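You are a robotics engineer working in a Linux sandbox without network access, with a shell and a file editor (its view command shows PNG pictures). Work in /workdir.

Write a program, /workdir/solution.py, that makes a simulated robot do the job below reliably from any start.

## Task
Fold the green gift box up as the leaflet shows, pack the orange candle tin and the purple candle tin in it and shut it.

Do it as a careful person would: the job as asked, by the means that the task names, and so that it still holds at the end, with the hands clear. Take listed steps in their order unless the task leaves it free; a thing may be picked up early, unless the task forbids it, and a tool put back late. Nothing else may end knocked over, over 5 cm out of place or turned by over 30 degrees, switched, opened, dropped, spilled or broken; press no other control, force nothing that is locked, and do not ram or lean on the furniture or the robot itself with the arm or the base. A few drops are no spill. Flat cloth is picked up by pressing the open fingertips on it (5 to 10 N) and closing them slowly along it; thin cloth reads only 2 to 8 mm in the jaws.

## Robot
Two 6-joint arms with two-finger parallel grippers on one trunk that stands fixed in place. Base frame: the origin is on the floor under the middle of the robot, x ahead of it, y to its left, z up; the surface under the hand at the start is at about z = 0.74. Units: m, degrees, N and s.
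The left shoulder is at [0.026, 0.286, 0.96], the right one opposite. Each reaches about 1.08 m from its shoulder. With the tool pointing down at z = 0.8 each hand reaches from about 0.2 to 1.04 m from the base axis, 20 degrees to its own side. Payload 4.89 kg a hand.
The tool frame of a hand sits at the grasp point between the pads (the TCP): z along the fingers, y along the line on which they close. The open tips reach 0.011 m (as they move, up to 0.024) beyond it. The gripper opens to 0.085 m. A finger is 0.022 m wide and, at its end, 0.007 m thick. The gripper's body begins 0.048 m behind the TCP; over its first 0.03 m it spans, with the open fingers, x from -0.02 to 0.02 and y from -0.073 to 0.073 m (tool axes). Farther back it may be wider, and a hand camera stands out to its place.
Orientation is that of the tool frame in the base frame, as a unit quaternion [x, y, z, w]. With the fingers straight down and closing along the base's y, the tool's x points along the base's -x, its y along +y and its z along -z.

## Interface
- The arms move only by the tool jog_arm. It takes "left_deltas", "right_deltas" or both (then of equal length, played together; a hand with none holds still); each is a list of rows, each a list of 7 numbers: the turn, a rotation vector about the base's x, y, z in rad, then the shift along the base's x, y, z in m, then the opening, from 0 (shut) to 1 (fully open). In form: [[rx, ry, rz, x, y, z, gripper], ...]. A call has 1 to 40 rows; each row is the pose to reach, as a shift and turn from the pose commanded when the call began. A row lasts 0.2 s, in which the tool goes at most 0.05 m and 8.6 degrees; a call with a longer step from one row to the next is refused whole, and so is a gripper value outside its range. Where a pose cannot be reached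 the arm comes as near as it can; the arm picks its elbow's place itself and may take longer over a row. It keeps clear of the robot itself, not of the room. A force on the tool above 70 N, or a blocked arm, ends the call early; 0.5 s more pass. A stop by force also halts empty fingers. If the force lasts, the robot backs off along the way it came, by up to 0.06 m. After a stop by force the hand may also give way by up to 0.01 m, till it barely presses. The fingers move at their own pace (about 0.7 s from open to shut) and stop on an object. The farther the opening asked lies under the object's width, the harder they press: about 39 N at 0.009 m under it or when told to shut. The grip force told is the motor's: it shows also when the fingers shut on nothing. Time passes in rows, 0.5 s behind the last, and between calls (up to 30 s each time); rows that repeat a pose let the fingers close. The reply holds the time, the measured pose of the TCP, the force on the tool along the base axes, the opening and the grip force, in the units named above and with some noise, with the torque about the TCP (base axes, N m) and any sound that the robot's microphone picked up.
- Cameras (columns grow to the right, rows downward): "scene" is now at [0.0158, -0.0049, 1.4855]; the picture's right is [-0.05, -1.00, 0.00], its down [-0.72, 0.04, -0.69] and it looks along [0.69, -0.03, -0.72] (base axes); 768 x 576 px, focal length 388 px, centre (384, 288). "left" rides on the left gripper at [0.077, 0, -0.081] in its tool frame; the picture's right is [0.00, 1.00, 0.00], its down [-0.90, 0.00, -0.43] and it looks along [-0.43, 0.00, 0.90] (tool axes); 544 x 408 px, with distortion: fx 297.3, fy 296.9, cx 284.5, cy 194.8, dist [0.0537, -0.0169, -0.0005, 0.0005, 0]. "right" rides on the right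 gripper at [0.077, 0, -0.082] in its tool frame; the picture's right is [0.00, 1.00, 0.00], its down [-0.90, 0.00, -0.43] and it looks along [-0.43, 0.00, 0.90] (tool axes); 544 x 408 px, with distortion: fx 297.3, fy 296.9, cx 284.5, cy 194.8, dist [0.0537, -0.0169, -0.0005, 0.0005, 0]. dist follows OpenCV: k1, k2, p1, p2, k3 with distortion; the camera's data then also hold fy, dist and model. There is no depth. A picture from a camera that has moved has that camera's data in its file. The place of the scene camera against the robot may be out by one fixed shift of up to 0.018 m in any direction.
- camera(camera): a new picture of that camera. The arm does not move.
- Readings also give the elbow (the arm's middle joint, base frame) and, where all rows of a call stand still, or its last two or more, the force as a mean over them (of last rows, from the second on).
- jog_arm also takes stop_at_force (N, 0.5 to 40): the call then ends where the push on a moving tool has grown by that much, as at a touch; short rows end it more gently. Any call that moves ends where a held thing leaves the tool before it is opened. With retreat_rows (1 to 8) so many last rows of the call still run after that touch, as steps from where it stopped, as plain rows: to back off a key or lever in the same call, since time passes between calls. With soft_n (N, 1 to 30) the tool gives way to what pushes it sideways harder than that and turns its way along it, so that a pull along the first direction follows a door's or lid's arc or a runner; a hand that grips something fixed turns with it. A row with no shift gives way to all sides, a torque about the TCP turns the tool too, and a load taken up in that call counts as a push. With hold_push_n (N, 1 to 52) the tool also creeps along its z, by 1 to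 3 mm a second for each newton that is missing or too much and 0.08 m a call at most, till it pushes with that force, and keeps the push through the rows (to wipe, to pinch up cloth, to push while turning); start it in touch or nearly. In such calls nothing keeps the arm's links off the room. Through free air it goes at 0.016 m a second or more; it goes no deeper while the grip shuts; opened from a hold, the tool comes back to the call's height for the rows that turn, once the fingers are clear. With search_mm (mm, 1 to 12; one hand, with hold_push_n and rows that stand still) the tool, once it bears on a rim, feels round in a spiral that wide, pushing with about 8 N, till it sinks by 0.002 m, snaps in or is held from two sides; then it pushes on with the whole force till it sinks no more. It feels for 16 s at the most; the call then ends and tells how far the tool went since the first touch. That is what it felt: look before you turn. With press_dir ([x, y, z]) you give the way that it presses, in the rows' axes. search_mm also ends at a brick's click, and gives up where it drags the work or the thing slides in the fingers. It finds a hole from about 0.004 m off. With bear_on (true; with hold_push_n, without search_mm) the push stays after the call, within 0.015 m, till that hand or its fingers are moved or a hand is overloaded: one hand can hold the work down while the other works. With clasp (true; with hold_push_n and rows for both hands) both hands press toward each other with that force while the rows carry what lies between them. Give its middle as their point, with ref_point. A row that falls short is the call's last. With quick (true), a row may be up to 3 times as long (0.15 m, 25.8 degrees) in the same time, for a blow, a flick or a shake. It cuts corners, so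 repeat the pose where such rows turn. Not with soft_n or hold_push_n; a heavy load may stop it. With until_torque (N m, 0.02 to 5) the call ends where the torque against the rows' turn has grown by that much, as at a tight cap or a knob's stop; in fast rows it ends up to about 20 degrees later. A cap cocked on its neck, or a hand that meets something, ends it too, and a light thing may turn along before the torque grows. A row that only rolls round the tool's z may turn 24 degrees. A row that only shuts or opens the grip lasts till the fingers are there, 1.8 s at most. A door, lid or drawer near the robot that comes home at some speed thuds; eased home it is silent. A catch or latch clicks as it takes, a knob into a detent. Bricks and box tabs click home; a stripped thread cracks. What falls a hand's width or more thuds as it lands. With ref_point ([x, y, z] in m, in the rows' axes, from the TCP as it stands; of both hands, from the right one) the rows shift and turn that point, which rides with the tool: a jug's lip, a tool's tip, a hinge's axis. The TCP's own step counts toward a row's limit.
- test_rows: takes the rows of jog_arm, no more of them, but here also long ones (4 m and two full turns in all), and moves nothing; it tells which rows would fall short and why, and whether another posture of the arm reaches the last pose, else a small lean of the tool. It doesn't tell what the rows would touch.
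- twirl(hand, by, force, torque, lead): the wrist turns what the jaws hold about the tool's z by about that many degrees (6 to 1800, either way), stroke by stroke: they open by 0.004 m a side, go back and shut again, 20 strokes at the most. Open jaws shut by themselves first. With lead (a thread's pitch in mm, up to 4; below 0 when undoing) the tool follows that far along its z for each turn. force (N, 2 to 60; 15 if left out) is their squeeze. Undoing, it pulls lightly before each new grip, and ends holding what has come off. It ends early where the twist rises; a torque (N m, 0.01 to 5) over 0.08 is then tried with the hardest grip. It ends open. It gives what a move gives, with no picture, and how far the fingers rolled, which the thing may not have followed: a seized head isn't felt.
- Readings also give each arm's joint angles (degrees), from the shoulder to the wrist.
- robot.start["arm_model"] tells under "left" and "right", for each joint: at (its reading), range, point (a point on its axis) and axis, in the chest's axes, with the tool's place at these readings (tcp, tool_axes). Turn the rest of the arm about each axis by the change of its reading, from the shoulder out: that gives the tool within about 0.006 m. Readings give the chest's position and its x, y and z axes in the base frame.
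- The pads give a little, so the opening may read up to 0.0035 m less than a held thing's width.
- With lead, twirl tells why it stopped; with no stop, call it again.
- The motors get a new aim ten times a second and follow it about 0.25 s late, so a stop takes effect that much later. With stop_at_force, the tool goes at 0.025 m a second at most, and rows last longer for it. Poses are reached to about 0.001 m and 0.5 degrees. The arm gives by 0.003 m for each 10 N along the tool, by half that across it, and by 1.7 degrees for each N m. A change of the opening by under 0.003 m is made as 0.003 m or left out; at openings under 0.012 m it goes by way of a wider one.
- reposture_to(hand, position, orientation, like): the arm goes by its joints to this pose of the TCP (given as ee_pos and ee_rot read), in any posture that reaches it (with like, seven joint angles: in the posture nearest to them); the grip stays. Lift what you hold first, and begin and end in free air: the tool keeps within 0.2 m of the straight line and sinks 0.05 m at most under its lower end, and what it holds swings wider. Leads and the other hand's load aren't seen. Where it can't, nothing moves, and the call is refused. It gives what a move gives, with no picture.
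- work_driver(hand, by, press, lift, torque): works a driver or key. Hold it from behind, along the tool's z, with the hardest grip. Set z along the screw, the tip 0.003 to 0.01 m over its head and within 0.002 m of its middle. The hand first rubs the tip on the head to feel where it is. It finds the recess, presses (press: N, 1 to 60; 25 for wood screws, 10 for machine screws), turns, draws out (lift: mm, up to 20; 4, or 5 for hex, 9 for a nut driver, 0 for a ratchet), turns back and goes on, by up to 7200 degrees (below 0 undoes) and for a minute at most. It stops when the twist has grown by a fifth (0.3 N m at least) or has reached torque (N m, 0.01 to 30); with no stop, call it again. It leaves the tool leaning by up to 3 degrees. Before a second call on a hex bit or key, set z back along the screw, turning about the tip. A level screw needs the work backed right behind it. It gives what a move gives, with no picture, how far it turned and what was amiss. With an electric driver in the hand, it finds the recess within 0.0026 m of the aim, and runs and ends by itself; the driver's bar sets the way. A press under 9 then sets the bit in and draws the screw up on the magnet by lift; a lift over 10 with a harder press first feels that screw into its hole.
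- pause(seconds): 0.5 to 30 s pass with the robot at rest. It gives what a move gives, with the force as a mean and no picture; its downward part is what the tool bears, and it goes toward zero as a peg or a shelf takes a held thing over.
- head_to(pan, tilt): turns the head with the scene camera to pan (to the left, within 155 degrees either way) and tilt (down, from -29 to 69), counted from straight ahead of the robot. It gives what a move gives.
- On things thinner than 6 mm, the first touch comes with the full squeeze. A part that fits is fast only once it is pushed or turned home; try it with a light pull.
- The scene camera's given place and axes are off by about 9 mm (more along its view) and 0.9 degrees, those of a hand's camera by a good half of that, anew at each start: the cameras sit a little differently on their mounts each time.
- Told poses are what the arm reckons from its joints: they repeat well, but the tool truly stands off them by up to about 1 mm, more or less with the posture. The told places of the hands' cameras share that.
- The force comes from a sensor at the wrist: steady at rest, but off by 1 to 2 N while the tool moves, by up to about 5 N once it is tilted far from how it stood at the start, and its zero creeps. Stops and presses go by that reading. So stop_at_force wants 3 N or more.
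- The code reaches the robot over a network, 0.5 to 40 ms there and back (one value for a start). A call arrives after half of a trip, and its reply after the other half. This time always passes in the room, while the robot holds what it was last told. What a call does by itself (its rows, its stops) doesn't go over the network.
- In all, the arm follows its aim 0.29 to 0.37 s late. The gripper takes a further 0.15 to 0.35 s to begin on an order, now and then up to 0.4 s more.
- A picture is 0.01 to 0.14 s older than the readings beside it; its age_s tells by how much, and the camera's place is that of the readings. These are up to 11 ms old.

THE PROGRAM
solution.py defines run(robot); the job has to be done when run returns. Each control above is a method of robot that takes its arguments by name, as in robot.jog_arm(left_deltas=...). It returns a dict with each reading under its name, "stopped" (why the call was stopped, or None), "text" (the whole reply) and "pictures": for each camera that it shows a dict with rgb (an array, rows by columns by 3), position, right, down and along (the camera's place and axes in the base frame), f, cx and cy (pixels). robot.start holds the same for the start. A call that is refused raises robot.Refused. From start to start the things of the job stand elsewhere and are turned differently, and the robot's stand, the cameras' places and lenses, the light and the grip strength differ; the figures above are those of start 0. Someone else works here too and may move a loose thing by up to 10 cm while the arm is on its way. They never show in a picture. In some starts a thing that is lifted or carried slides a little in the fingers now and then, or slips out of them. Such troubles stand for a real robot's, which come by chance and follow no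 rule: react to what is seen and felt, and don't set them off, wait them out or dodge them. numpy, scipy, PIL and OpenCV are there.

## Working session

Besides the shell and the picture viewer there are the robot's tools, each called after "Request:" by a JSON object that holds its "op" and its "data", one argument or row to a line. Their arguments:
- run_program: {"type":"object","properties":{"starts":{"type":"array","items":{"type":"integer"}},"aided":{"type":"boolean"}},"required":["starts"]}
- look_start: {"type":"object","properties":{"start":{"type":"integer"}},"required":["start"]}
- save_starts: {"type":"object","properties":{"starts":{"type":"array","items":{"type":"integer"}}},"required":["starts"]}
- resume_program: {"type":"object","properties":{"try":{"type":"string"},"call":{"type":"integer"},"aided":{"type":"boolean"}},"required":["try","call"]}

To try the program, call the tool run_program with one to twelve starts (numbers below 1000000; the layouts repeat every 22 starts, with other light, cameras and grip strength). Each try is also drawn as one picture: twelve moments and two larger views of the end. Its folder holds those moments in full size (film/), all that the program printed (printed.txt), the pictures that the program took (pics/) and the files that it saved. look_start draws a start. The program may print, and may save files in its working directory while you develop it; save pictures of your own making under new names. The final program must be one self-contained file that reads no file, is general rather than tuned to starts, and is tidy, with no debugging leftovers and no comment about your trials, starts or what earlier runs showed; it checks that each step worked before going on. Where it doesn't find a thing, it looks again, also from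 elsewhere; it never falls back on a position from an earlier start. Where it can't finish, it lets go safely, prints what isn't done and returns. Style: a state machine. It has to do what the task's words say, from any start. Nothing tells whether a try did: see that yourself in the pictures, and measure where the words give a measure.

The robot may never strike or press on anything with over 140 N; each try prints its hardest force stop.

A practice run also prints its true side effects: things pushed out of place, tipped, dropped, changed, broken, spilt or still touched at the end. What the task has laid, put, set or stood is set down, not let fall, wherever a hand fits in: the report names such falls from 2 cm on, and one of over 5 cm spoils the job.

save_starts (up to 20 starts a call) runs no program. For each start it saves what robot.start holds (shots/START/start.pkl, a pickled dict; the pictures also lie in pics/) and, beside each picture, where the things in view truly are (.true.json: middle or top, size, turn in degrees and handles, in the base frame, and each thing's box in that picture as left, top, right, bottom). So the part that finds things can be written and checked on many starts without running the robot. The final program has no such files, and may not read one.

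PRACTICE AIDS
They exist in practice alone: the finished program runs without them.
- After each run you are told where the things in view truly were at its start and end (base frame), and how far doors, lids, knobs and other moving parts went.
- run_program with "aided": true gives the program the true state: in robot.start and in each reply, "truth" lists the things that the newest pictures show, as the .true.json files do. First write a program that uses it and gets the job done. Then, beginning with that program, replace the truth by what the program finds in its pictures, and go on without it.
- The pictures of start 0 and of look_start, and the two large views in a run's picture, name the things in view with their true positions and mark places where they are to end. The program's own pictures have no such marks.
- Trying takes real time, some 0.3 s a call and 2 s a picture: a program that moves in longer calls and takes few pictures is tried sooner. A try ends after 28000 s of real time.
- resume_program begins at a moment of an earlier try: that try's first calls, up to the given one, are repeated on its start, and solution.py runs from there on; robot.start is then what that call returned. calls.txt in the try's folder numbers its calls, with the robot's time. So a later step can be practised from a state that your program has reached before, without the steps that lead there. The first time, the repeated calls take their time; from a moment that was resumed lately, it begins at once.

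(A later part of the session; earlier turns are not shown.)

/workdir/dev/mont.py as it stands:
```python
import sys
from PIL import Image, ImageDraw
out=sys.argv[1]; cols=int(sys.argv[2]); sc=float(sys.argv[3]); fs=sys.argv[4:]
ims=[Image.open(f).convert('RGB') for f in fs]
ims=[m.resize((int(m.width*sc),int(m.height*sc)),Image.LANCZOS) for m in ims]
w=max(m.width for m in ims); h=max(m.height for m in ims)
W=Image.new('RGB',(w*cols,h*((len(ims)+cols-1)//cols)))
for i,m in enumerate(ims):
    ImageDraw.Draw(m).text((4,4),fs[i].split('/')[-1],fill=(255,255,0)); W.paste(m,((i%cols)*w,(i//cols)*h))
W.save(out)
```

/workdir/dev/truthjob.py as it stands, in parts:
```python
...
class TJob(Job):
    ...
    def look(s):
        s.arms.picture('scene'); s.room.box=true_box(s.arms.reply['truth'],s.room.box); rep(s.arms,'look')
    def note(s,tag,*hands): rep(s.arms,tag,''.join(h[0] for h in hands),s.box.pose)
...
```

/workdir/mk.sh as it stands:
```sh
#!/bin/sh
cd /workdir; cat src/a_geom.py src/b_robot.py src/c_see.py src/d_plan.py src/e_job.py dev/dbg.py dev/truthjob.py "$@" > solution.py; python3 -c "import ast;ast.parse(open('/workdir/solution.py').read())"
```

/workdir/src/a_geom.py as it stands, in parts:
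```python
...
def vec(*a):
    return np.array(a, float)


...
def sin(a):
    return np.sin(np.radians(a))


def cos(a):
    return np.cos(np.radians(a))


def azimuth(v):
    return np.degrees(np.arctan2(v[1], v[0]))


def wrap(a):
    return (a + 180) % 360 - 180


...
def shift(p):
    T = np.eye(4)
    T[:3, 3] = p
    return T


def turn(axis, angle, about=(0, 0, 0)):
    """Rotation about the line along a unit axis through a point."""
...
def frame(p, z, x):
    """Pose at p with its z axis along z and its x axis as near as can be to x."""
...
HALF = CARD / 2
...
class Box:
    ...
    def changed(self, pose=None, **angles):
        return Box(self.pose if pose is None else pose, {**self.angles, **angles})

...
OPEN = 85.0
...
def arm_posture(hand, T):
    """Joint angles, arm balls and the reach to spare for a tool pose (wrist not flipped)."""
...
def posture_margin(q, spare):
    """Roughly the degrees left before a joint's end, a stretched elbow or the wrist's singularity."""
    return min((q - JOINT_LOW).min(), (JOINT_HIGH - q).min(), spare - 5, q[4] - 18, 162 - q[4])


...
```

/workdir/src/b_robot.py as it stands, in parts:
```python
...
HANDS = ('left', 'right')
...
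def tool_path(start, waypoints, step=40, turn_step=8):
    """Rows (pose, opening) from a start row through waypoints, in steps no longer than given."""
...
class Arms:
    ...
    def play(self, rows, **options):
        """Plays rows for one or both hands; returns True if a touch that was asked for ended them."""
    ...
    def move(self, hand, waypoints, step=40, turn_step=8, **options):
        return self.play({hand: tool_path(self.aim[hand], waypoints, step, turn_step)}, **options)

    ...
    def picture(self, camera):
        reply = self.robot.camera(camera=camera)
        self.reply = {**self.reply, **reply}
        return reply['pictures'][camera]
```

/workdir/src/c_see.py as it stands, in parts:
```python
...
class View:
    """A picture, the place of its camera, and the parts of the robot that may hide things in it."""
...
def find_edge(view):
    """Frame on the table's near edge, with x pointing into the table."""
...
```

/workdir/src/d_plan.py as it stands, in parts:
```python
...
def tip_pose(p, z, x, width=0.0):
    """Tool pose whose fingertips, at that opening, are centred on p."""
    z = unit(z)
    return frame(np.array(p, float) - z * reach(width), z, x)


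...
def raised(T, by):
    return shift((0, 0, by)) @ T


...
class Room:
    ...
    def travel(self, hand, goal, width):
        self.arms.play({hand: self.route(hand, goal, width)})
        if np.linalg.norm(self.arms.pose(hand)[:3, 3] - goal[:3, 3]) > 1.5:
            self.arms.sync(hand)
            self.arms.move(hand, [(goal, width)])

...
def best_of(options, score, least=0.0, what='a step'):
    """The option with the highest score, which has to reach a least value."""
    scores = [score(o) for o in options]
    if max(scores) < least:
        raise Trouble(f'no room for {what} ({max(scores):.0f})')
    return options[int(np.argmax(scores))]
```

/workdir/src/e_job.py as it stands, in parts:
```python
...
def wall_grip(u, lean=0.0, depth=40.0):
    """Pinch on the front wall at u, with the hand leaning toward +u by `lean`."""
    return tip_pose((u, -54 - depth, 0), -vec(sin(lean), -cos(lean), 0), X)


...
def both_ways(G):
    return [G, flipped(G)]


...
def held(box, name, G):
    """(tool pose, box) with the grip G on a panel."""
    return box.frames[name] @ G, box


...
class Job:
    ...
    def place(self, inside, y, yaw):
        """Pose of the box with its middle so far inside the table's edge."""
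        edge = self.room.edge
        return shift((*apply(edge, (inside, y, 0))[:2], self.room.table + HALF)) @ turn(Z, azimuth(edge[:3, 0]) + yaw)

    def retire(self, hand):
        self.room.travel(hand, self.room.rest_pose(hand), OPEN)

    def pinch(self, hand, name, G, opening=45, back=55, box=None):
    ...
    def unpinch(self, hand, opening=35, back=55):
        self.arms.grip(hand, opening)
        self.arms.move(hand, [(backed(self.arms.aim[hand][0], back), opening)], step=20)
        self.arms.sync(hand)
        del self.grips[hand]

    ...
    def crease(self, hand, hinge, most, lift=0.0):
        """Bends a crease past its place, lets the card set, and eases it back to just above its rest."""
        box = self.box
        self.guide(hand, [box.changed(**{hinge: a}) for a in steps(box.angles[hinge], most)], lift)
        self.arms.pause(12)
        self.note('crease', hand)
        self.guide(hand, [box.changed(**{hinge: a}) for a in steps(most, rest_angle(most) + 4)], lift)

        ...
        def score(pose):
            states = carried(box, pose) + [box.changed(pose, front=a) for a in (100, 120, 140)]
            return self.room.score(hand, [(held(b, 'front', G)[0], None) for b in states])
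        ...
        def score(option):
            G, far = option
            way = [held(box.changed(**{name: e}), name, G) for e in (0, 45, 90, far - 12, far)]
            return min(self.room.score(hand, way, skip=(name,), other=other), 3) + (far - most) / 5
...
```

View /workdir/start0/pics/000_scene.png

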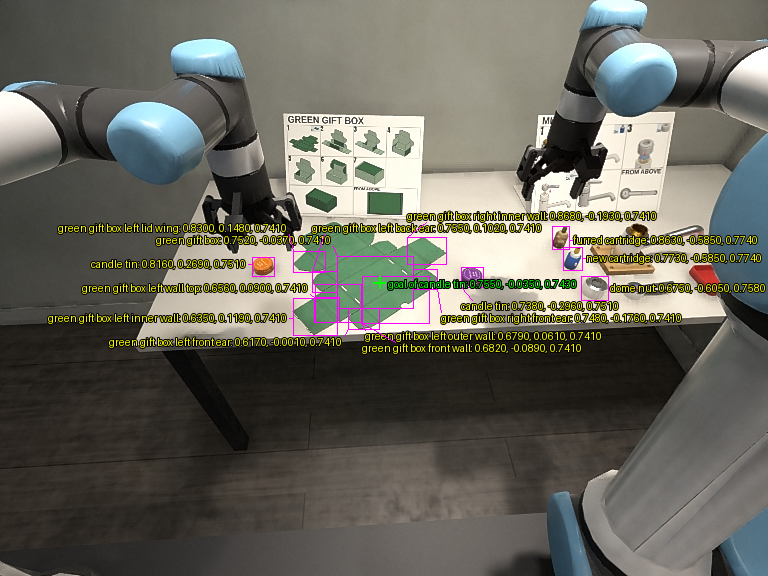

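```bash
cd /workdir; for f in dev/t[1-5].py dev/e[1-6].py; do echo "== $f"; cut -c1-190 $f | head -24; done | head -210
```

```text
== dev/t1.py
import sys,pickle; sys.path.insert(0,'src')
from a_geom import *
np.set_printoptions(precision=0,suppress=True,linewidth=200)
def ear_grip(s,gam,flip):
    a=vec(s*sin(gam),cos(gam),0)
    return frame(vec(s*106,84,0)+a*23.7,-a,cross(a,Z)*flip)
def wall_grip(u,flip): return frame(vec(u,-54-42-23.7,0),Y,X*flip)
def m(hand,Ts):
    r=[]
    for T in Ts:
        q,b,sp=arm_posture(hand,T); r.append(posture_margin(q,sp))
    return min(r)
for xc in (640,740):
  print('xc',xc)
  for yaw in range(-180,1,15):
    B=shift((xc,0,741.5))@turn(Z,yaw); s=''
    for hand,u in (('left',-35),('right',35)):
        s+=' %s front:'%hand[0]+str([round(m(hand,[Box(B,{'front':a}).frames()['front']@wall_grip(u,f) for a in (22,40,72,100,120,140)])) for f in(1,-1)])
    for a0 in (35,50):
      s+=' | ear R %d:'%a0+str([round(m('right',[Box(B,{'back':a}).frames()['back']@ear_grip(1,45,f) for a in (a0,72,100,120,140)])) for f in(1,-1)])
    print(yaw,s)
== dev/t2.py
B=shift((627,75,741.5))@turn(Z,179); B1=shift((665,0,741.5))@turn(Z,-90); H=hold_grip(1,42,32)
for f in (0,1):
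  G=flipped(H) if f else H
  for T,w in tool_path((Box(B,{'front':70}).frames()['front']@G,0),[(Box(B1,{'front':78}).frames()['front']@G,0)],15,16): print(f,arm_posture('left',T)[0],arm_posture('left',T)[2])
== dev/t3.py
import sys; sys.path.insert(0,'/workdir')
from solution import *
import itertools
class A: pass
room=Room(A()); 
FOLD=dict(front=89,back=89,**{n+s:90 for n in('outer','top','inner','frontear','backear') for s in'LR'})
def tinballs(p):
    return np.array([(p[0]+r*cos(a),p[1]+r*sin(a),p[2]+z,5.5) for z in(5.5,16.5) for r,n in((22,20),(12,8)) for a in np.arange(n)*360/n])
box=Box(shift((635,0,741.45))@turn(Z,-90),FOLD); B=box.pose; room.edge=shift((545,0,740))
res=[]
for u1,v1 in((-38,8),(-40,12),(-42,14)):
  tb=tinballs(apply(B,(u1,v1,1.45))); res=[]
  for u,v,th in itertools.product(range(10,24,2),range(-14,12,2),range(0,41,5)):
    T=B@tip_pose((u,v,HALF+11),-Z,vec(sin(th),-cos(th),0),55)
    b=body_balls('right',T,59)
    c=min(box.clearance(b,('base',)),gap(b,tb),np.hypot(u-u1,v-v1)-55)
    res.append((round(c,1),u,v,th))
  print((u1,v1),sorted(res)[::-1][:6])
for u in(10,14,16,18): print(u,[round(box.clearance(body_balls('left',B@tip_pose((-u,v,HALF+11),-Z,-Y,55),59),('base',)),1) for v in(4,8,12)])
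for xe in (545,645):
  room.edge=shift((xe,0,740))
  for inside in (70,110):
    box=Box(shift((xe+inside,0,741.45))@turn(Z,-90),FOLD)
    print('xe',xe,inside)
== dev/t4.py
import sys; sys.path.insert(0,'/workdir')
from solution import *
T=shift((672.9,-11.2,907.3)); T[:3,:3]=Rotation.from_quat([0.465,-0.457,0.539,-0.533]).as_matrix()
q,b,_=arm_posture('right',T); print(q)
for x in b: print(x, np.hypot(max(0,545-x[0]),max(0,x[2]-740))-x[3])
== dev/t5.py
import sys; sys.path.insert(0,'/workdir')
from solution import *
FOLD=dict(front=89,back=90,wingL=85,wingR=85,tuck=53,**{n+s:90 for n in('outer','top','inner','frontear','backear') for s in'LR'})
for x,y in((660,0),(720,0),(760,0),(720,-70),(760,-70),(760,-120)):
    box=Box(shift((x,y,741.45))@turn(Z,-90),FOLD); B=box.pose
    def pushing(lid,tilt,back):
        a=apply(box.changed(np.eye(4),lid=lid).frames['lid'],(0,225.5-back,-HALF))
        return B@jaws(a,a-84*vec(0,cos(tilt),sin(tilt)),X)[0]
    m=lambda T:int(arm_posture('right',T)[2])
    print((x,y),'approach',[m(backed(pushing(-8,t,14),60)) for t in(0,-10,-20)],'start',[m(pushing(-8,t,14)) for t in(0,-10,-20)],'46',[m(pushing(46,t,28)) for t in(-10,-20,-30)],'88',[m(pus
== dev/e1.py
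def run(robot):
    b=Bot(robot)
    print(robot.start.keys())
    print(robot.start.get('truth'))
    D=frame([0,0,-1],[0,1,0])
    r=b.go('right',[([0.6,-0.45,1.1],D)])
    print(r['text']); print(r.keys(), r['pictures'].keys())
    # leaflet close
    for (x,y,z) in [(0.86,0.0,0.90),(0.93,0.06,0.90),(0.93,-0.06,0.90)]:
        R=frame([np.sin(np.radians(40)),0,-np.cos(np.radians(40))],[0,1,0])
        r=b.go('left',[([x,y,z],R)])
        print(r['text'])
        b.cam('left')
    R=frame([-np.sin(np.radians(25)),0,-np.cos(np.radians(25))],[0,1,0])
    for (x,y,z) in [(0.80,0.0,1.0),(0.68,0.08,0.85),(0.76,-0.1,0.85),(0.88,0.08,0.85)]:
        r=b.go('left',[([x,y,z],R)])
        print(r['text'])
        b.cam('left')
    print(b.truth)
== dev/e2.py
def run(robot):
    b=Bot(robot); c,B=tbox(robot.start['truth'])
    W=lambda u,v,z: c+B@np.array([u,v,z])/1000
    O=lambda z,y: B@frame(z,y)
    # left holds
    RL=O([0.5,0,-0.866],[-1,0,0])
    RR=O([0,0,-1],[0,1,0])
    print(RL,RR)
    b.play({'left':b.path('left',[(W(-55,10,150),RL,0),(W(-55,10,35),RL,0)]),'right':b.path('right',[(W(50,-140,150),RR,0),(W(50,-140,35),RR,0)])})
    print(b.last['text']); print(b.last['pictures'].keys())
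    b.go('left',[(W(-55,10,10),RL,0)],step=0.002,stop_at_force=4); rep(b,'left','touch',c,B); print(b.last['text'])
    b.play({'left':[(*b.cmd['left'],0)]*5},hold_push_n=15,bear_on=True); rep(b,'left','hold',c,B); print(b.last['text'])
    b.go('right',[(W(50,-140,10),RR,0)],step=0.002,stop_at_force=3); rep(b,'right','touch',c,B)
    b.last=robot.pause(seconds=0.5); rep(b,'right','rest',c,B); rep(b,'left','rest',c,B)
    b.cam('scene'); b.cam('right')
    p=b.cmd['right'][0]
    for dz in (0.0005,0,-0.0005,-0.001,-0.002,-0.003,0.001):
        b.play({'right':[(p+[0,0,dz],RR,0)]*4}); rep(b,'right','dz %g'%dz,c,B)
== dev/e3.py
def run(robot):
    b=Bot(robot); c,B=tbox(robot.start['truth'])
    W=lambda u,v,z: c+B@np.array([u,v,z])/1000
    O=lambda z,y: B@frame(z,y)
    RR=O([0,0,-1],[0,1,0])
    z=24.6
    b.go('right',[(W(50,-135,z),RR,0)])
    for v0 in np.arange(-130,-120,1.):
        b.play({'right':[(W(50,v0,z),RR,0)]*3}); rep(b,'right','push %g'%v0,c,B)
        if (np.array(b.last['right_wrist_force'])@B)[1]<-5: break
    L=66.5
    for a in (2,4,7,10,15,20,25,30):
        a=np.radians(a)
        b.play({'right':[(W(50,v0+L*(1-np.cos(a)),z+L*np.sin(a)),RR,0)]*3}); rep(b,'right','arc',c,B)
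    b.cam('right')
== dev/e4.py
def run(robot):
    b=Bot(robot); c,B=tbox(robot.start['truth'])
    W=lambda u,v,z: c+B@np.array([u,v,z])/1000
    O=lambda z,y: B@frame(z,y)
    RL=O([0.5,0,-0.866],[0,-1,0])
    RL=O([0.5,0,-0.866],[0,1,0])
    RL=O([0.5,0,-0.866],[0,-1,0])
    RR=O([0,0,-1],[0,1,0])
    U=25
    b.play({'left':b.path('left',[(W(U-5,25,150),RL,0.5),(W(U-5,25,35),RL,0.5)]),'right':b.path('right',[(W(U,-140,150),RR,0),(W(U,-140,35),RR,0)])})
    b.go('left',[(W(U-5,25,5),RL,0.5)],step=0.002,stop_at_force=4); rep(b,'left','touch',c,B)
    b.play({'left':[(*b.cmd['left'],0.5)]*5},hold_push_n=30,bear_on=True,press_dir=[0,0,-1]); rep(b,'left','hold',c,B)
    b.cam('scene')
    z=23.0
    b.go('right',[(W(U,-131,z),RR,0)])
    b.play({'right':[(*b.cmd['right'],0)]*8},hold_push_n=9,press_dir=list(B[:,1]),bear_on=True); rep(b,'right','push',c,B)
    L=66.5
    for a0,a1 in ((0,5),(5,10),(10,15),(15,20),(20,30),(30,40)):
        p0=b.cmd['right'][0]
        f=lambda a: B@np.array([0,-L*np.cos(np.radians(a)),L*np.sin(np.radians(a))])/1000
        d=-unit(f((a0+a1)/2))
        b.play({'right':[(p0+f(a)-f(a0),RR,0) for a in np.linspace(a0,a1,5)[1:]]},hold_push_n=9,press_dir=list(d),bear_on=True); rep(b,'right','arc %d'%a1,c,B)
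    b.go('right',[(b.cmd['right'][0]+B@[0,-0.02,0.02],RR,0)]); rep(b,'right','off',c,B)
    b.last=robot.pause(seconds=3); rep(b,'right','wait',c,B)
== dev/e5.py
def run(robot):
    b=Bot(robot); c,B=tbox(robot.start['truth'])
    W=lambda u,v,z: c+B@np.array([u,v,z])/1000
    O=lambda z,y: B@frame(z,y)
    t=np.radians(40)
    RR=O([0,np.sin(t),-np.cos(t)],[0,1,0])
    e=RR@np.array([0,0.008,0.0237])
    U=50
    def P(a,r):
        a=np.radians(a); return (W(U,-54-r*np.cos(a)-1.5*np.sin(a),1.5+r*np.sin(a)-1.5*np.cos(a))-e,RR,0)
    b.go('right',[(W(U,-140,60)-e,RR,0),(W(U,-135,11.5)-e,RR,0),(W(U,-114,11.5)-e,RR,0)]); rep(b,'right','under',c,B)
    b.play({'right':[P(a,r) for a,r in ((14,60),(18,58),(24,56),(30,55),(40,55))]}); rep(b,'right','40',c,B)
    a0=40
    for a1 in (60,80,100,115,115,130,145):
        b.play({'right':[P(a,55) for a in np.linspace(a0,a1,9)[1:]]+[P(a1,55)]*3}); rep(b,'right','to %d'%a1,c,B)
        a0=a1-42
        b.play({'right':[P(a,55) for a in np.linspace(a1,a0,7)[1:]]+[P(a0,55)]*2}); rep(b,'right','back',c,B)
        if a1==115:
            b.last=robot.pause(seconds=20); rep(b,'right','wait',c,B)
            b.cam('scene')
    b.last=robot.pause(seconds=20); rep(b,'right','wait',c,B)
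== dev/e6.py
def run(robot):
    b=Bot(robot)
    P=np.array([0.70,-0.10,0.90])
    R1=frame([0,0,-1],[0,1,0]); R2=frame([0,0,-1],[1,0,0]); R3=frame([0,0,-1],[-1,0,0])
    RL=frame([0,-0.82,-0.57],[1,0,0]); print(RL)
    camT=np.array([0.077,0,-0.081])
    cam=P+[0,0.21,0.04]
    b.play({'right':b.path('right',[(P+[0,0,0.1],R1,0),(P,R1,0)]),'left':b.path('left',[(cam-RL@camT+[0,0.1,0.05],RL,1),(cam-RL@camT,RL,1)])})
    print(b.last['right_ee_pos'],b.last['left_ee_pos'],cam-RL@camT)
    out=[]
    def snap(): 
        p=b.cam('left'); out.append((p,b.pose('right'),b.last['right_grip_width']))
    snap()
    b.go('right',[(P,R2,0)]); snap()
    b.play({'right':[(P,R2,0.5)]*6}); snap()
    b.play({'right':[(P,R2,1)]*6}); snap()
    b.cam('scene')
    pickle.dump(out,open('grip.pkl','wb'))
```

```bash
cd /workdir; for r in 004 005 006 007 008; do echo "== $r"; cut -c1-170 runs/${r}_*/printed.txt | head -22; done
```

```text
== 004
[[-0.9994 -0.0302  0.0175]
 [-0.0349  0.8655 -0.4997]
 [ 0.     -0.5    -0.866 ]] [[-0.0349  0.9994  0.    ]
 [ 0.9994  0.0349  0.    ]
 [ 0.      0.     -1.    ]]
time_s: 4.4
left_ee_pos: [0.758, 0.0187, 0.7747]
left_ee_rot: [-0.016, 0.966, -0.258, 0.004]
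left_wrist_force: [-0.4, -1.8, -0.2]
left_ft_torque: [0.18, -0.11, 0.01]
left_grip_width: 0.0
left_gripper_force: 31.2
left_joint angles: [11.7, 52.1, 0.0, 77.5, 137.3, 61.0, 15.6]
left_elbow: [0.387, 0.345, 1.2209]
right_ee_pos: [0.612, -0.092, 0.7749]
right_ee_rot: [0.695, 0.719, 0.001, -0.001]
right_wrist_force: [-0.4, 0.5, 0.3]
right_ft_torque: [-0.08, -0.06, 0.01]
right_grip_width: 0.0
right_gripper_force: 32.1
right_joint angles: [18.6, 37.0, 0.0, 99.1, 136.1, 89.8, 106.6]
right_elbow: [0.2999, -0.332, 1.2988]
== 005
STOPPED stopped in row 3 (right hand): the force on the tool changed by as much as was asked; the commanded pose now lies on the row's line, as far along as the tool got
edge r [  50.3 -134.7   23.9] F [-0.3 -0.7  0.1] w 0.0 | BW=0 FW=0 LBE=0 LFE=0 LIW=-0 LLW=0 LOW=0 LWT=-0 L=-0 RFE=0 ROW=-0 RWT=-0 [([0.751, -0.04, 0.741], -88.0, 0)]
v0 -134.73851322947542
push r [  50.5 -134.1   24.3] F [ 0.3 -0.9  0.4] w 0.0 | BW=0 FW=0 LBE=0 LFE=0 LIW=-0 LLW=0 LOW=0 LWT=-0 L=-0 RFE=0 ROW=-0 RWT=-0 [([0.751, -0.04, 0.741], -88.0, 0)]
push r [  50.6 -134.    24.3] F [ 0.1 -0.6  0.6] w 0.0 | BW=0 FW=0 LBE=0 LFE=0 LIW=-0 LLW=0 LOW=0 LWT=-0 L=-0 RFE=0 ROW=-0 RWT=-0 [([0.751, -0.04, 0.741], -88.0, 0)]
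push r [  49.5 -133.1   24.4] F [-0.1 -0.1  0.7] w 0.0 | BW=0 FW=0 LBE=0 LFE=0 LIW=-0 LLW=0 LOW=0 LWT=-0 L=-0 RFE=0 ROW=-0 RWT=-0 [([0.751, -0.04, 0.741], -88.0, 0)]
push r [  49.6 -132.4   23.8] F [ 0.4 -0.   0.9] w 0.0 | BW=0 FW=0 LBE=0 LFE=0 LIW=-0 LLW=0 LOW=0 LWT=-0 L=-0 RFE=0 ROW=-0 RWT=-0 [([0.751, -0.04, 0.741], -88.0, 0)]
arc r [  49.6 -132.7   26.1] F [-0.1 -0.4 -0.2] w 0.0 | BW=0 FW=0 LBE=0 LFE=0 LIW=-0 LLW=0 LOW=0 LWT=-0 L=-0 RFE=0 ROW=-0 RWT=-0 [([0.751, -0.04, 0.741], -88.0, 0)]
arc r [  49.7 -131.7   28.4] F [ 0.8 -0.3  0.1] w 0.0 | BW=0 FW=0 LBE=0 LFE=0 LIW=-0 LLW=0 LOW=0 LWT=-0 L=-0 RFE=0 ROW=-0 RWT=-0 [([0.751, -0.04, 0.741], -88.0, 0)]
arc r [  49.6 -132.3   31.7] F [ 0.1 -0.7 -0.4] w 0.0 | BW=0 FW=0 LBE=0 LFE=0 LIW=-0 LLW=0 LOW=0 LWT=-0 L=-0 RFE=0 ROW=-0 RWT=-0 [([0.751, -0.04, 0.741], -88.0, 0)]
arc r [  49.7 -131.6   35.5] F [-0.1  0.6 -0.5] w 0.0 | BW=0 FW=0 LBE=0 LFE=0 LIW=-0 LLW=0 LOW=0 LWT=-0 L=-0 RFE=0 ROW=-0 RWT=-0 [([0.751, -0.04, 0.741], -88.0, 0)]
arc r [  49.8 -130.2   41.6] F [ 0.3 -1.  -0.9] w 0.0 | BW=0 FW=0 LBE=0 LFE=0 LIW=-0 LLW=0 LOW=0 LWT=-0 L=-0 RFE=0 ROW=-0 RWT=-0 [([0.751, -0.04, 0.741], -88.0, 0)]
arc r [  50.1 -128.7   47. ] F [ 0.1 -0.6  0.1] w 0.0 | BW=0 FW=0 LBE=0 LFE=0 LIW=-0 LLW=0 LOW=0 LWT=-0 L=-0 RFE=0 ROW=-0 RWT=-0 [([0.751, -0.04, 0.741], -88.0, 0)]
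arc r [  50.3 -126.    52.3] F [ 0.4 -0.4 -0.8] w 0.0 | BW=0 FW=0 LBE=0 LFE=0 LIW=-0 LLW=0 LOW=0 LWT=-0 L=-0 RFE=0 ROW=-0 RWT=-0 [([0.751, -0.04, 0.741], -88.0, 0)]
arc r [  50.1 -124.1   57.5] F [-0.3 -1.  -0.4] w 0.0 | BW=0 FW=0 LBE=0 LFE=0 LIW=-0 LLW=0 LOW=0 LWT=-0 L=-0 RFE=0 ROW=-0 RWT=-0 [([0.751, -0.04, 0.741], -88.0, 0)]
== 006
push -130 r [  50.5 -130.1   24.5] F [ 0.7 -0.9 -0.4] w 0.0 | BW=0 FW=0 LFE=0 LIW=-0 LLW=0 LOW=0 LWT=-0 L=-0 RBE=0 RFE=0 ROW=-0 RWT=-0 [([0.751, -0.04, 0.741], -88.0, 0)]
push -129 r [  50.6 -128.7   24.5] F [ 0.4 -0.4 -0.1] w 0.0 | BW=0 FW=0 LFE=0 LIW=-0 LLW=0 LOW=0 LWT=-0 L=-0 RBE=0 RFE=0 ROW=-0 RWT=-0 [([0.751, -0.04, 0.741], -88.0, 0)]
push -128 r [  51.  -128.    24.5] F [ 0.3 -0.  -0.5] w 0.0 | BW=0 FW=0 LFE=0 LIW=-0 LLW=0 LOW=0 LWT=-0 L=-0 RBE=0 RFE=0 ROW=-0 RWT=-0 [([0.751, -0.04, 0.741], -88.0, 0)]
push -127 r [  50.7 -127.4   23.8] F [-0.1  0.3 -0.2] w 0.0 | BW=0 FW=0 LFE=0 LIW=-0 LLW=0 LOW=0 LWT=-0 L=-0 RBE=0 RFE=0 ROW=-0 RWT=-0 [([0.751, -0.04, 0.741], -88.0, 0)]
push -126 r [  50.5 -126.4   24. ] F [ 0.7 -1.7 -0.2] w 0.0 | BW=0 FW=0 LFE=0 LIW=-0 LLW=0 LOW=0 LWT=-0 L=-0 RBE=0 RFE=0 ROW=-0 RWT=-0 [([0.751, -0.04, 0.741], -88.0, 0)]
push -125 r [  51.1 -125.7   24.2] F [ 1.8 -3.3  0.4] w 0.0 | BW=0 FW=0 LFE=0 LIW=-0 LLW=0 LOW=0 LWT=-0 L=-0 RBE=0 RFE=0 ROW=0 RWT=-0 [([0.752, -0.041, 0.741], -88.0, 0)]
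push -124 r [  51.3 -125.2   24.1] F [ 2.8 -5.   0.4] w 0.0 | BW=0 FW=0 LFE=0 LIW=-0 LLW=0 LOW=0 LWT=-0 L=-0 RBE=0 RFE=0 ROW=0 RWT=-0 [([0.752, -0.041, 0.741], -88.0, 0)]
arc r [  51.5 -125.2   25.9] F [ 2.6 -4.1 -1.5] w 0.0 | BW=0 FW=2 LFE=0 LIW=-0 LLW=0 LOW=0 LWT=-0 L=-0 RBE=0 RFE=0 ROW=0 RWT=-0 [([0.752, -0.041, 0.741], -88.0, 0)]
arc r [  51.2 -125.2   28.3] F [ 1.5 -2.6 -1.1] w 0.0 | BW=0 FW=4 LFE=0 LIW=-0 LLW=0 LOW=0 LWT=-0 L=-0 RBE=0 RFE=0 ROW=0 RWT=-0 [([0.752, -0.041, 0.741], -88.0, 0)]
arc r [  51.2 -124.6   31.9] F [ 1.3 -3.8 -2. ] w 0.0 | BW=0 FW=6 LFE=0 LIW=-0 LLW=0 LOW=0 LWT=-0 L=-0 RBE=0 RFE=0 ROW=0 RWT=-0 [([0.752, -0.041, 0.741], -88.0, 0)]
arc r [  50.3 -123.7   35.6] F [ 0.2 -0.1 -0.7] w 0.0 | BW=0 FW=0 LFE=0 LIW=-0 LLW=0 LOW=0 LWT=-0 L=-0 RBE=0 RFE=0 ROW=0 RWT=-0 [([0.752, -0.041, 0.741], -88.0, 0)]
arc r [  50.5 -121.7   41.8] F [ 0.2 -0.4 -0.6] w 0.0 | BW=0 FW=0 LFE=0 LIW=-0 LLW=0 LOW=0 LWT=-0 L=-0 RBE=0 RFE=0 ROW=0 RWT=-0 [([0.752, -0.041, 0.741], -88.0, 0)]
arc r [  50.8 -120.    47.2] F [-0.3 -1.1 -0.5] w 0.0 | BW=0 FW=0 LFE=0 LIW=-0 LLW=0 LOW=0 LWT=-0 L=-0 RBE=0 RFE=0 ROW=0 RWT=-0 [([0.752, -0.041, 0.741], -88.0, 0)]
arc r [  50.4 -118.1   52.2] F [ 0.3 -0.2 -0.6] w 0.0 | BW=0 FW=0 LFE=0 LIW=-0 LLW=0 LOW=0 LWT=-0 L=-0 RBE=0 RFE=0 ROW=0 RWT=-0 [([0.752, -0.041, 0.741], -88.0, 0)]
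arc r [  51.  -115.6   57.6] F [ 0.3 -0.2 -1.2] w 0.0 | BW=0 FW=0 LFE=0 LIW=-0 LLW=0 LOW=0 LWT=-0 L=-0 RBE=0 RFE=0 ROW=0 RWT=-0 [([0.752, -0.041, 0.741], -88.0, 0)]
== 007
STOPPED stopped in row 10 (left hand): the force on the tool changed by as muc
touch l [-40.2   4.9  22.8] F [ 1.  -0.7  1.5] w 0.0684 |  [([0.75, -0.037, 0.741], -88.0, 0)]
hold l [-40.1   5.5  21.8] F [ 1.6 -2.9 24.4] w 0.0704 |  [([0.75, -0.037, 0.741], -88.0, 0)]
push r [  50.  -124.6   23.8] F [ 1.4 -7.6  1.1] w 0.0 |  [([0.751, -0.037, 0.741], -88.0, 0)]
arc 5 r [  50.2 -123.7   28.6] F [ 1.9 -3.  -1.3] w 0.0 | FW=4 [([0.752, -0.037, 0.741], -87.0, 0)]
arc 10 r [  49.8 -120.6   34.5] F [ 0.4 -0.8 -0.4] w 0.0 |  [([0.752, -0.037, 0.741], -87.0, 0)]
arc 15 r [  50.4 -119.5   39.3] F [ 0.1  0.5 -1.1] w 0.0 |  [([0.752, -0.037, 0.741], -87.0, 0)]
arc 20 r [  50.2 -118.1   44.3] F [ 0.3 -0.8 -1.1] w 0.0 |  [([0.752, -0.037, 0.741], -87.0, 0)]
arc 30 r [  50.3 -113.7   54.3] F [ 0.7 -0.5 -1. ] w 0.0 |  [([0.752, -0.037, 0.741], -87.0, 0)]
arc 40 r [  50.6 -108.    63.3] F [-0.2 -0.8 -0.6] w 0.0 |  [([0.752, -0.037, 0.741], -87.0, 0)]
off r [  49.9 -127.8   83. ] F [ 0.5 -0.2  0. ] w 0.0 |  [([0.752, -0.037, 0.741], -87.0, 0)]
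wait r [  49.9 -127.6   82.9] F [ 0.4 -0.4  0. ] w 0.0 |  [([0.752, -0.037, 0.741], -87.0, 0)]
== 008
STOPPED stopped in row 7 (left hand): the force on the tool changed by as much
touch l [20.2 24.7 27.5] F [ 1.5 -0.4  0.8] w 0.0425 |  [([0.75, -0.037, 0.741], -88.0, 0)]
hold l [19.9 25.5 26.6] F [ 0.  -4.8 29.7] w 0.0439 |  [([0.75, -0.037, 0.741], -88.0, 0)]
push r [  25.4 -126.3   23.7] F [-1.  -6.2  2.1] w 0.0 |  [([0.75, -0.037, 0.741], -88.0, 0)]
arc 5 r [  25.  -124.9   27.3] F [ 0.6 -7.2 -0.9] w 0.0 | FW=3 [([0.751, -0.037, 0.741], -88.0, 0)]
arc 10 r [  25.4 -123.4   32.1] F [ 0.7 -8.9 -0.4] w 0.0 | FW=7 [([0.752, -0.037, 0.741], -88.0, 0)]
arc 15 r [  25.5 -121.7   37.4] F [-0.1 -8.1 -2.1] w 0.0 | FW=12 [([0.753, -0.037, 0.741], -88.0, 0)]
arc 20 r [  25.6 -119.1   43. ] F [ 0.4 -9.9 -2. ] w 0.0 | FW=16 [([0.754, -0.037, 0.741], -88.0, 0)]
arc 30 r [  25.5 -113.5   54.2] F [ 1.2 -9.7  0.9] w 0.0 | FW=26 [([0.755, -0.037, 0.741], -88.0, 0)]
arc 40 r [  25.5 -106.6   64.8] F [ 1.1 -9.1  2.1] w 0.0 | FW=37 [([0.755, -0.037, 0.741], -88.0, 0)]
off r [  25.8 -124.    84.7] F [ 0.2  0.2 -0.9] w 0.0 | FW=13 [([0.755, -0.037, 0.741], -88.0, 0)]
wait r [  25.7 -124.    84.6] F [-0.1  0.  -0.6] w 0.0 | FW=13 [([0.755, -0.037, 0.741], -88.0, 0)]
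```

```bash
cd /workdir; python3 - <<'E'
import json,numpy as np
for i in range(22):
    tr=json.load(open(f'shots/{i}/pics/000_scene.true.json'))['things']
    s=''
    for t in tr:
        if t['name']=='green gift box': s='box %s y%d '%(np.round(1000*np.array(t['centre'][:2])).astype(int),t['yaw'])+s
        elif t['name']=='candle tin': s+=' tin%s'%np.round(1000*np.array(t['centre'][:2])).astype(int)
    o=[(t['name'][:14],*np.round(1000*np.array(t['centre'][:2])).astype(int).tolist()) for t in tr if not t['name'].startswith('green') and t['name']!='candle tin' and 'centre' in t and t['centre'][1]>-0.55]
    print(i,s,o)
E
python3 dev/mont.py pics/m22.png 4 0.5 $(for i in 2 16 5 6 13 18 20 9 11 7 3 14; do echo shots/$i/pics/000_scene.png; done)
```

```text
0 box [752 -37] y-53  tin[816 269] tin[ 738 -296] []
1 box [750  85] y-76  tin[807 356] tin[ 661 -201] []
2 box [822 108] y41  tin[776 449] tin[ 706 -179] []
3 box [758 173] y-108  tin[741 489] tin[ 892 -168] []
4 box [767  -1] y-67  tin[948 247] tin[ 820 -330] []
5 box [ 754 -139] y-66  tin[773 304] tin[ 984 -430] []
6 box [715  26] y-71  tin[765 252] tin[ 813 -293] []
7 box [754 -33] y-95  tin[741 274] tin[ 908 -251] []
8 box [739  98] y-103  tin[820 366] tin[ 905 -120] []
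9 box [762  76] y-57  tin[976 407] tin[ 968 -136] []
10 box [750 -37] y-88  tin[921 158] tin[ 765 -329] []
11 box [769 164] y-83  tin[852 546] tin[982 -11] []
12 box [766 -19] y-82  tin[929 226] tin[ 708 -274] []
13 box [750 -39] y-69  tin[781 218] tin[1015 -314] []
14 box [755  64] y-82  tin[716 379] tin[ 816 -259] [('dome nut', 675, -505), ('new cartridge', 773, -485)]
15 box [763  19] y-59  tin[698 341] tin[ 780 -218] []
16 box [853 -36] y56  tin[839 292] tin[ 727 -345] []
17 box [744 -87] y-118  tin[748 312] tin[ 883 -348] []
18 box [740  87] y-88  tin[872 237] tin[ 713 -228] []
19 box [773 -51] y-57  tin[730 323] tin[ 736 -313] []
20 box [782 -12] y-49  tin[751 232] tin[ 675 -253] [('new cartridge', 773, -535)]
21 box [778 124] y-136  tin[802 416] tin[ 748 -229] []
```

View /workdir/pics/m22.png

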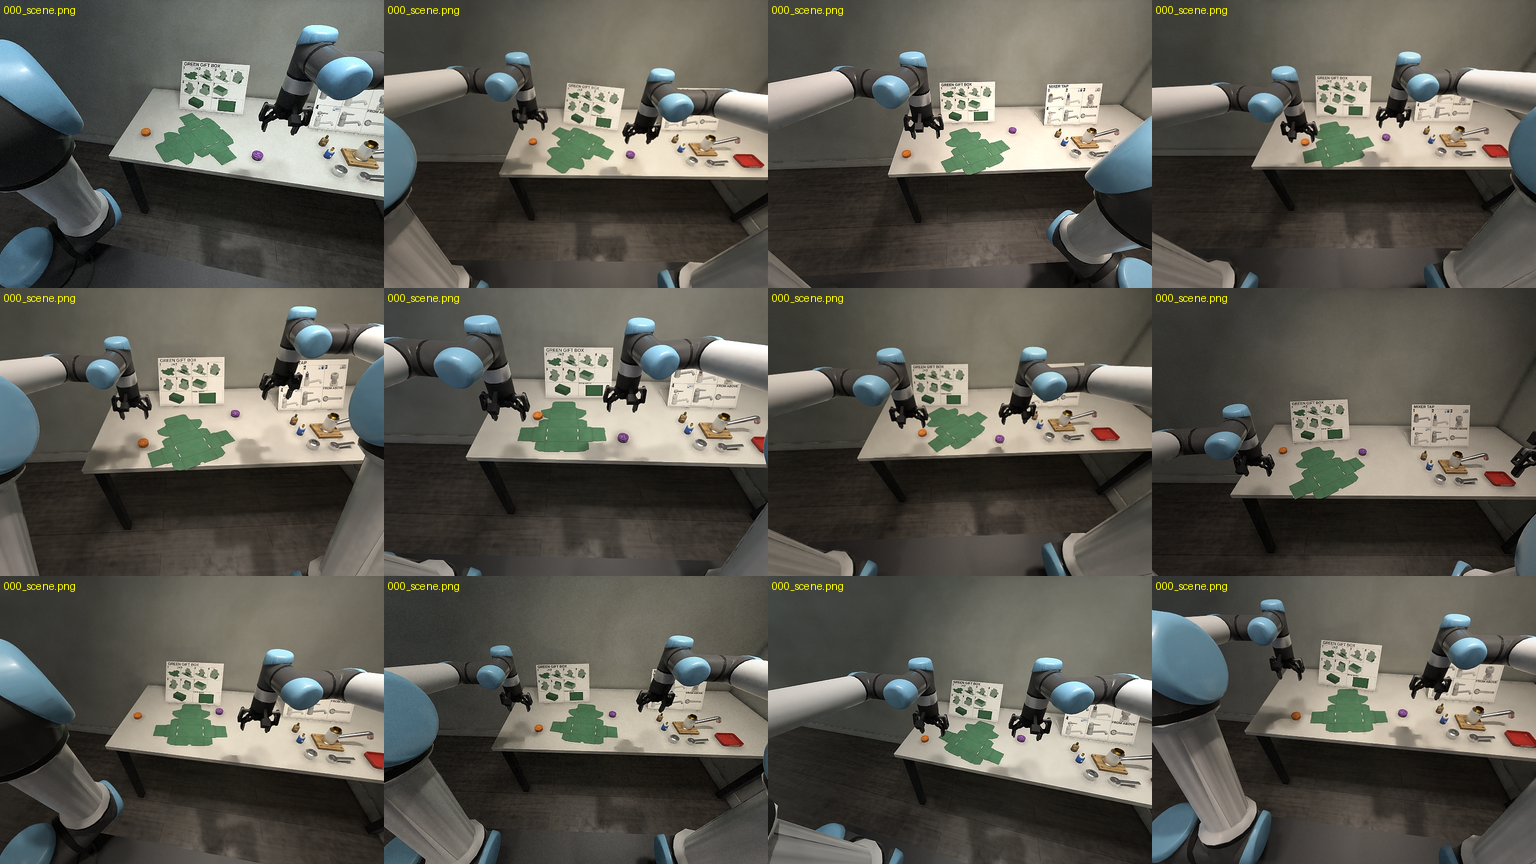

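```bash
cd /workdir; cat > dev/e30.py <<'E'
ONLY=('front','back','lid')
def run(robot):
    J=TJob(robot,575); A=J.arms; room=J.room
    A.play({h:tool_path(A.aim[h],[(frame((430,s*480,1060),-Z,-X),OPEN)]) for h,s in(('left',1),('right',-1))})
    J.look(); v=View('scene',A.picture('scene'),np.zeros((0,4)),{'scene':np.zeros(6)}); print('edge',find_edge(v)[:3,3])
    xe=575 if find_edge(v)[0,3]<600 else 625; room.edge=shift((xe,0,740))
    B0=J.box.pose; B1=J.place(65,0,-90); y0=azimuth(B0[:3,0]); dy=wrap(-90-y0)
    way=[shift(B0[:3,3]+(B1[:3,3]-B0[:3,3])*a)@turn(Z,y0+dy*b) for a,b in [(0,0),(.3,0),(.6,0)]+[(.6+.4*t,t) for t in np.linspace(0,1,9)[1:]]]
    opts=[(h,tip_pose((0,10,HALF),-Z,vec(cos(a),sin(a),0),OPEN)) for h in HANDS for a in range(0,360,30)]
    sc=lambda o:min(posture_margin(*arm_posture(o[0],B@o[1])[::2]) for B in way)-1000*(np.abs(np.diff([arm_posture(o[0],B@o[1])[0][5] for B in way])).max()>90)
    h,G=best_of(opts,sc); print(h,sc((h,G)))
    room.travel(h,raised(B0@G,15),OPEN)
    A.move(h,[(raised(B0@G,-5),OPEN)],step=3,stop_at_force=4); J.note('touch',h)
    z=A.aim[h][0][2,3]-(B0@G)[2,3]
    for part in (way[1:3],way[3:7],way[7:]):
        A.move(h,[(raised(B@G,A.aim[h][0][2,3]-(B0@G)[2,3]),OPEN) for B in part],step=12,turn_step=5,hold_push_n=8); J.note('drag',h); print('   want',part[-1][:2,3],azimuth(part[-1][:3,0]))
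    A.move(h,[(raised(A.aim[h][0],40),OPEN)]); J.retire(h); J.look()
    box=J.box
    opts=[(h,G) for h in HANDS for u in(-30,0,30) for lean in(-20,0,20) for G in both_ways(wall_grip(u,lean,42))]
    sc=lambda o:room.score(o[0],[held(box.changed(front=a),'front',o[1]) for a in(25,50,72,100,120,140)],skip=('front',))
    for o in opts: print(o[0],o[1][:3,3],o[1][:3,0],'%.0f'%sc(o))
    h,G=best_of(opts,sc,-10)
    J.pinch(h,'front',G,70,70,box.changed(front=25)); room.box=box.changed(front=25)
    J.crease(h,'front',142,lift=1); J.unpinch(h); J.retire(h); J.look()
E
./mk.sh dev/e30.py
```

```text
(no output)
```

Request:
{"op": "run_program", "data": {
  "starts": [2],
  "aided": true
}}

```text
start 2: the program crashed; ended at 35 s after 15 calls; force stops 0; side effects: none; picture: runs/049_start2/film.png
truly, at the start (base frame, m): green gift box middle [0.822, 0.108, 0.741], turned 41.0 degrees; candle tin middle [0.776, 0.449, 0.751], turned 50.0 degrees; green gift box inside top [0.819, 0.111, 0.743], turned 41.0 degrees; candle tin middle [0.706, -0.179, 0.751], turned 64.0 degrees; green gift box left inner wall middle [0.675, -0.02, 0.741], turned to 0.0 degrees (shut 90.0, open 0.0); green gift box left wall top middle [0.702, 0.004, 0.741], turned to 0.0 degrees (shut 90.0, open 0.0); green gift box left outer wall middle [0.73, 0.028, 0.741], turned to -0.0 degrees (shut 90.0, open 0.0); green gift box left front ear middle [0.796, -0.028, 0.741], turned to -0.0 degrees (shut 90.0, open 0.0); green gift box left back ear middle [0.683, 0.102, 0.741], turned to 0.0 degrees (shut 90.0, open 0.0)
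truly, at the end (base frame, m): green gift box middle [0.7, -0.038, 0.742], turned -11.0 degrees; candle tin middle [0.776, 0.449, 0.751], turned 50.0 degrees; green gift box inside top [0.701, -0.034, 0.743], turned -11.0 degrees; candle tin middle [0.703, -0.189, 0.751], turned 70.0 degrees; green gift box front wall middle [0.683, -0.124, 0.742], turned to 0.0 degrees (shut 90.0, open 0.0); green gift box left front ear middle [0.576, -0.101, 0.742], turned to 0.0 degrees (shut 90.0, open 0.0); green gift box right front ear middle [0.79, -0.144, 0.742], turned to 0.0 degrees (shut 90.0, open 0.0); green gift box left outer wall middle [0.58, -0.014, 0.741], turned to -0.0 degrees (shut 90.0, open 0.0); green gift box left wall top middle [0.544, -0.007, 0.741], turned to -0.0 degrees (shut 90.0, open 0.0); green gift box right outer wall middle [0.82, -0.062, 0.741], turned to -0.0 degrees (shut 90.0, open 0.0); green gift box left inner wall middle [0.509, 0.0, 0.741], turned to 0.0 degrees (shut 90.0, open 0.0); green gift box back wall middle [0.717, 0.048, 0.741], turned to -0.0 degrees (shut 90.0, open 0.0); green gift box right wall top middle [0.856, -0.069, 0.742], turned to 0.0 degrees (shut 90.0, open 0.0); green gift box left back ear middle [0.61, 0.067, 0.742], turned to 0.0 degrees (shut 90.0, open 0.0); green gift box right inner wall middle [0.891, -0.077, 0.742], turned to 0.0 degrees (shut 90.0, open 0.0); green gift box right back ear middle [0.824, 0.025, 0.742], turned to 0.1 degrees (shut 90.0, open 0.0)
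truly, parts that move: green gift box left inner wall turns from 90 (shut) to 0 (open) degrees: 0 at the start, 0 to 0 on the way, 0 at the end; green gift box left wall top turns from 90 (shut) to 0 (open) degrees: 0 at the start, 0 to 0 on the way, -0 at the end; green gift box left outer wall turns from 90 (shut) to 0 (open) degrees: -0 at the start, -0 to -0 on the way, -0 at the end; green gift box left front ear turns from 90 (shut) to 0 (open) degrees: -0 at the start, -0 to -0 on the way, 0 at the end; green gift box left back ear turns from 90 (shut) to 0 (open) degrees: 0 at the start, 0 to 0 on the way, 0 at the end; green gift box tuck flap turns from 90 (shut) to 0 (open) degrees: -0 at the start, -0 to -0 on the way, 0 at the end; green gift box back wall turns from 90 (shut) to 0 (open) degrees: -0 at the start, -0 to -0 on the way, -0 at the end; green gift box front wall turns from 90 (shut) to 0 (open) degrees: 0 at the start, 0 to 0 on the way, 0 at the end
 0. -0.] -68
left [ -21.9 -118.3    0. ] [0.9 0.3 0. ] -100
left [ -21.9 -118.3    0. ] [-0.9 -0.3 -0. ] -142
left [  -8.1 -118.3    0. ] [ 0.9 -0.3  0. ] -3
left [  -8.1 -118.3    0. ] [-0.9  0.3 -0. ] -3
left [   0.  -119.7    0. ] [1. 0. 0.] -89
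left [   0.  -119.7    0. ] [-1.  0. -0.] -89
left [   8.1 -118.3    0. ] [0.9 0.3 0. ] -100
left [   8.1 -118.3    0. ] [-0.9 -0.3 -0. ] -165
left [  21.9 -118.3    0. ] [ 0.9 -0.3  0. ] -12
left [  21.9 -118.3    0. ] [-0.9  0.3 -0. ] -12
left [  30.  -119.7    0. ] [1. 0. 0.] -111
left [  30.  -119.7    0. ] [-1.  0. -0.] -111
left [  38.1 -118.3    0. ] [0.9 0.3 0. ] -100
left [  38.1 -118.3    0. ] [-0.9 -0.3 -0. ] -188
right [ -38.1 -118.3    0. ] [ 0.9 -0.3  0. ] -3
right [ -38.1 -118.3    0. ] [-0.9  0.3 -0. ] -3
right [ -30.  -119.7    0. ] [1. 0. 0.] -0
right [ -30.  -119.7    0. ] [-1.  0. -0.] -0
right [ -21.9 -118.3    0. ] [0.9 0.3 0. ] -100
right [ -21.9 -118.3    0. ] [-0.9 -0.3 -0. ] -23
right [  -8.1 -118.3    0. ] [ 0.9 -0.3  0. ] -3
right [  -8.1 -118.3    0. ] [-0.9  0.3 -0. ] -3
right [   0.  -119.7    0. ] [1. 0. 0.] -0
right [   0.  -119.7    0. ] [-1.  0. -0.] -0
right [   8.1 -118.3    0. ] [0.9 0.3 0. ] -100
right [   8.1 -118.3    0. ] [-0.9 -0.3 -0. ] -43
right [  21.9 -118.3    0. ] [ 0.9 -0.3  0. ] -3
right [  21.9 -118.3    0. ] [-0.9  0.3 -0. ] -3
right [  30.  -119.7    0. ] [1. 0. 0.] -0
right [  30.  -119.7    0. ] [-1.  0. -0.] -0
right [  38.1 -118.3    0. ] [0.9 0.3 0. ] -100
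right [  38.1 -118.3    0. ] [-0.9 -0.3 -0. ] -64
Traceback (most recent call last):
  File "solution.py", line 1220, in run
    J.pinch(h,'front',G,70,70,box.changed(front=25)); room.box=box.changed(front=25)
    ~~~~~~~^^^^^^^^^^^^^^^^^^^^^^^^^^^^^^^^^^^^^^^^^
  File "solution.py", line 846, in pinch
    self.arms.move(hand, [(T, opening)], step=15)
    ~~~~~~~~~~~~~~^^^^^^^^^^^^^^^^^^^^^^^^^^^^^^^
  File "solution.py", line 360, in move
    return self.play({hand: tool_path(self.aim[hand], waypoints, step, turn_step)}, **options)
           ~~~~~~~~~^^^^^^^^^^^^^^^^^^^^^^^^^^^^^^^^^^^^^^^^^^^^^^^^^^^^^^^^^^^^^^^^^^^^^^^^^^
  File "solution.py", line 343, in play
    raise Trouble(stopped or 'a hand did not get where it was sent')
<run_path>.Trouble: a hand did not get where it was sent
```

```bash
cd /workdir; head -14 runs/049_start2/printed.txt | cut -c1-200; cat runs/049_start2/calls.txt | cut -c1-160
```

```text
look |  @822,108,741 y41 t0 
edge [577.   0. 740.]
left 54.01565295381745
   !! 8.3 stopped in row 7 (left hand): the force on the tool changed by as much as was asked; the commanded pose now li
touch l[ 0 10  2] F[0 0 1] w85 |  @822,108,741 y41 t0 stopped in row 7 (left
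drag l[-124   32    2] F[3 0 7] w86 |  @737,60,741 y40 t0 
   want [712.8  43.2] 41.0
drag l[-158   35    2] F[3 1 7] w86 |  @734,24,741 y21 t0 
   want [676.4  21.6] -24.5
drag l[-200   31    2] F[3 0 8] w86 |  @700,-38,741 y-11 t0 
   want [640.   0.] -90.0
look |  @700,-38,742 y-11 t0 
left [ -38.1 -118.3    0. ] [ 0.9 -0.3  0. ] -3
left [ -38.1 -118.3    0. ] [-0.9  0.3 -0. ] -3
1 2.5 s jog_arm
2 2.5 s camera
3 2.5 s camera
4 6.3 s jog_arm
5 8.3 s jog_arm
6 11.4 s jog_arm
7 15.2 s jog_arm
8 19.1 s jog_arm
9 19.9 s jog_arm
10 25.1 s jog_arm
11 25.9 s jog_arm
12 25.9 s camera
13 31.2 s jog_arm
14 33.2 s jog_arm
15 34.6 s jog_arm
```

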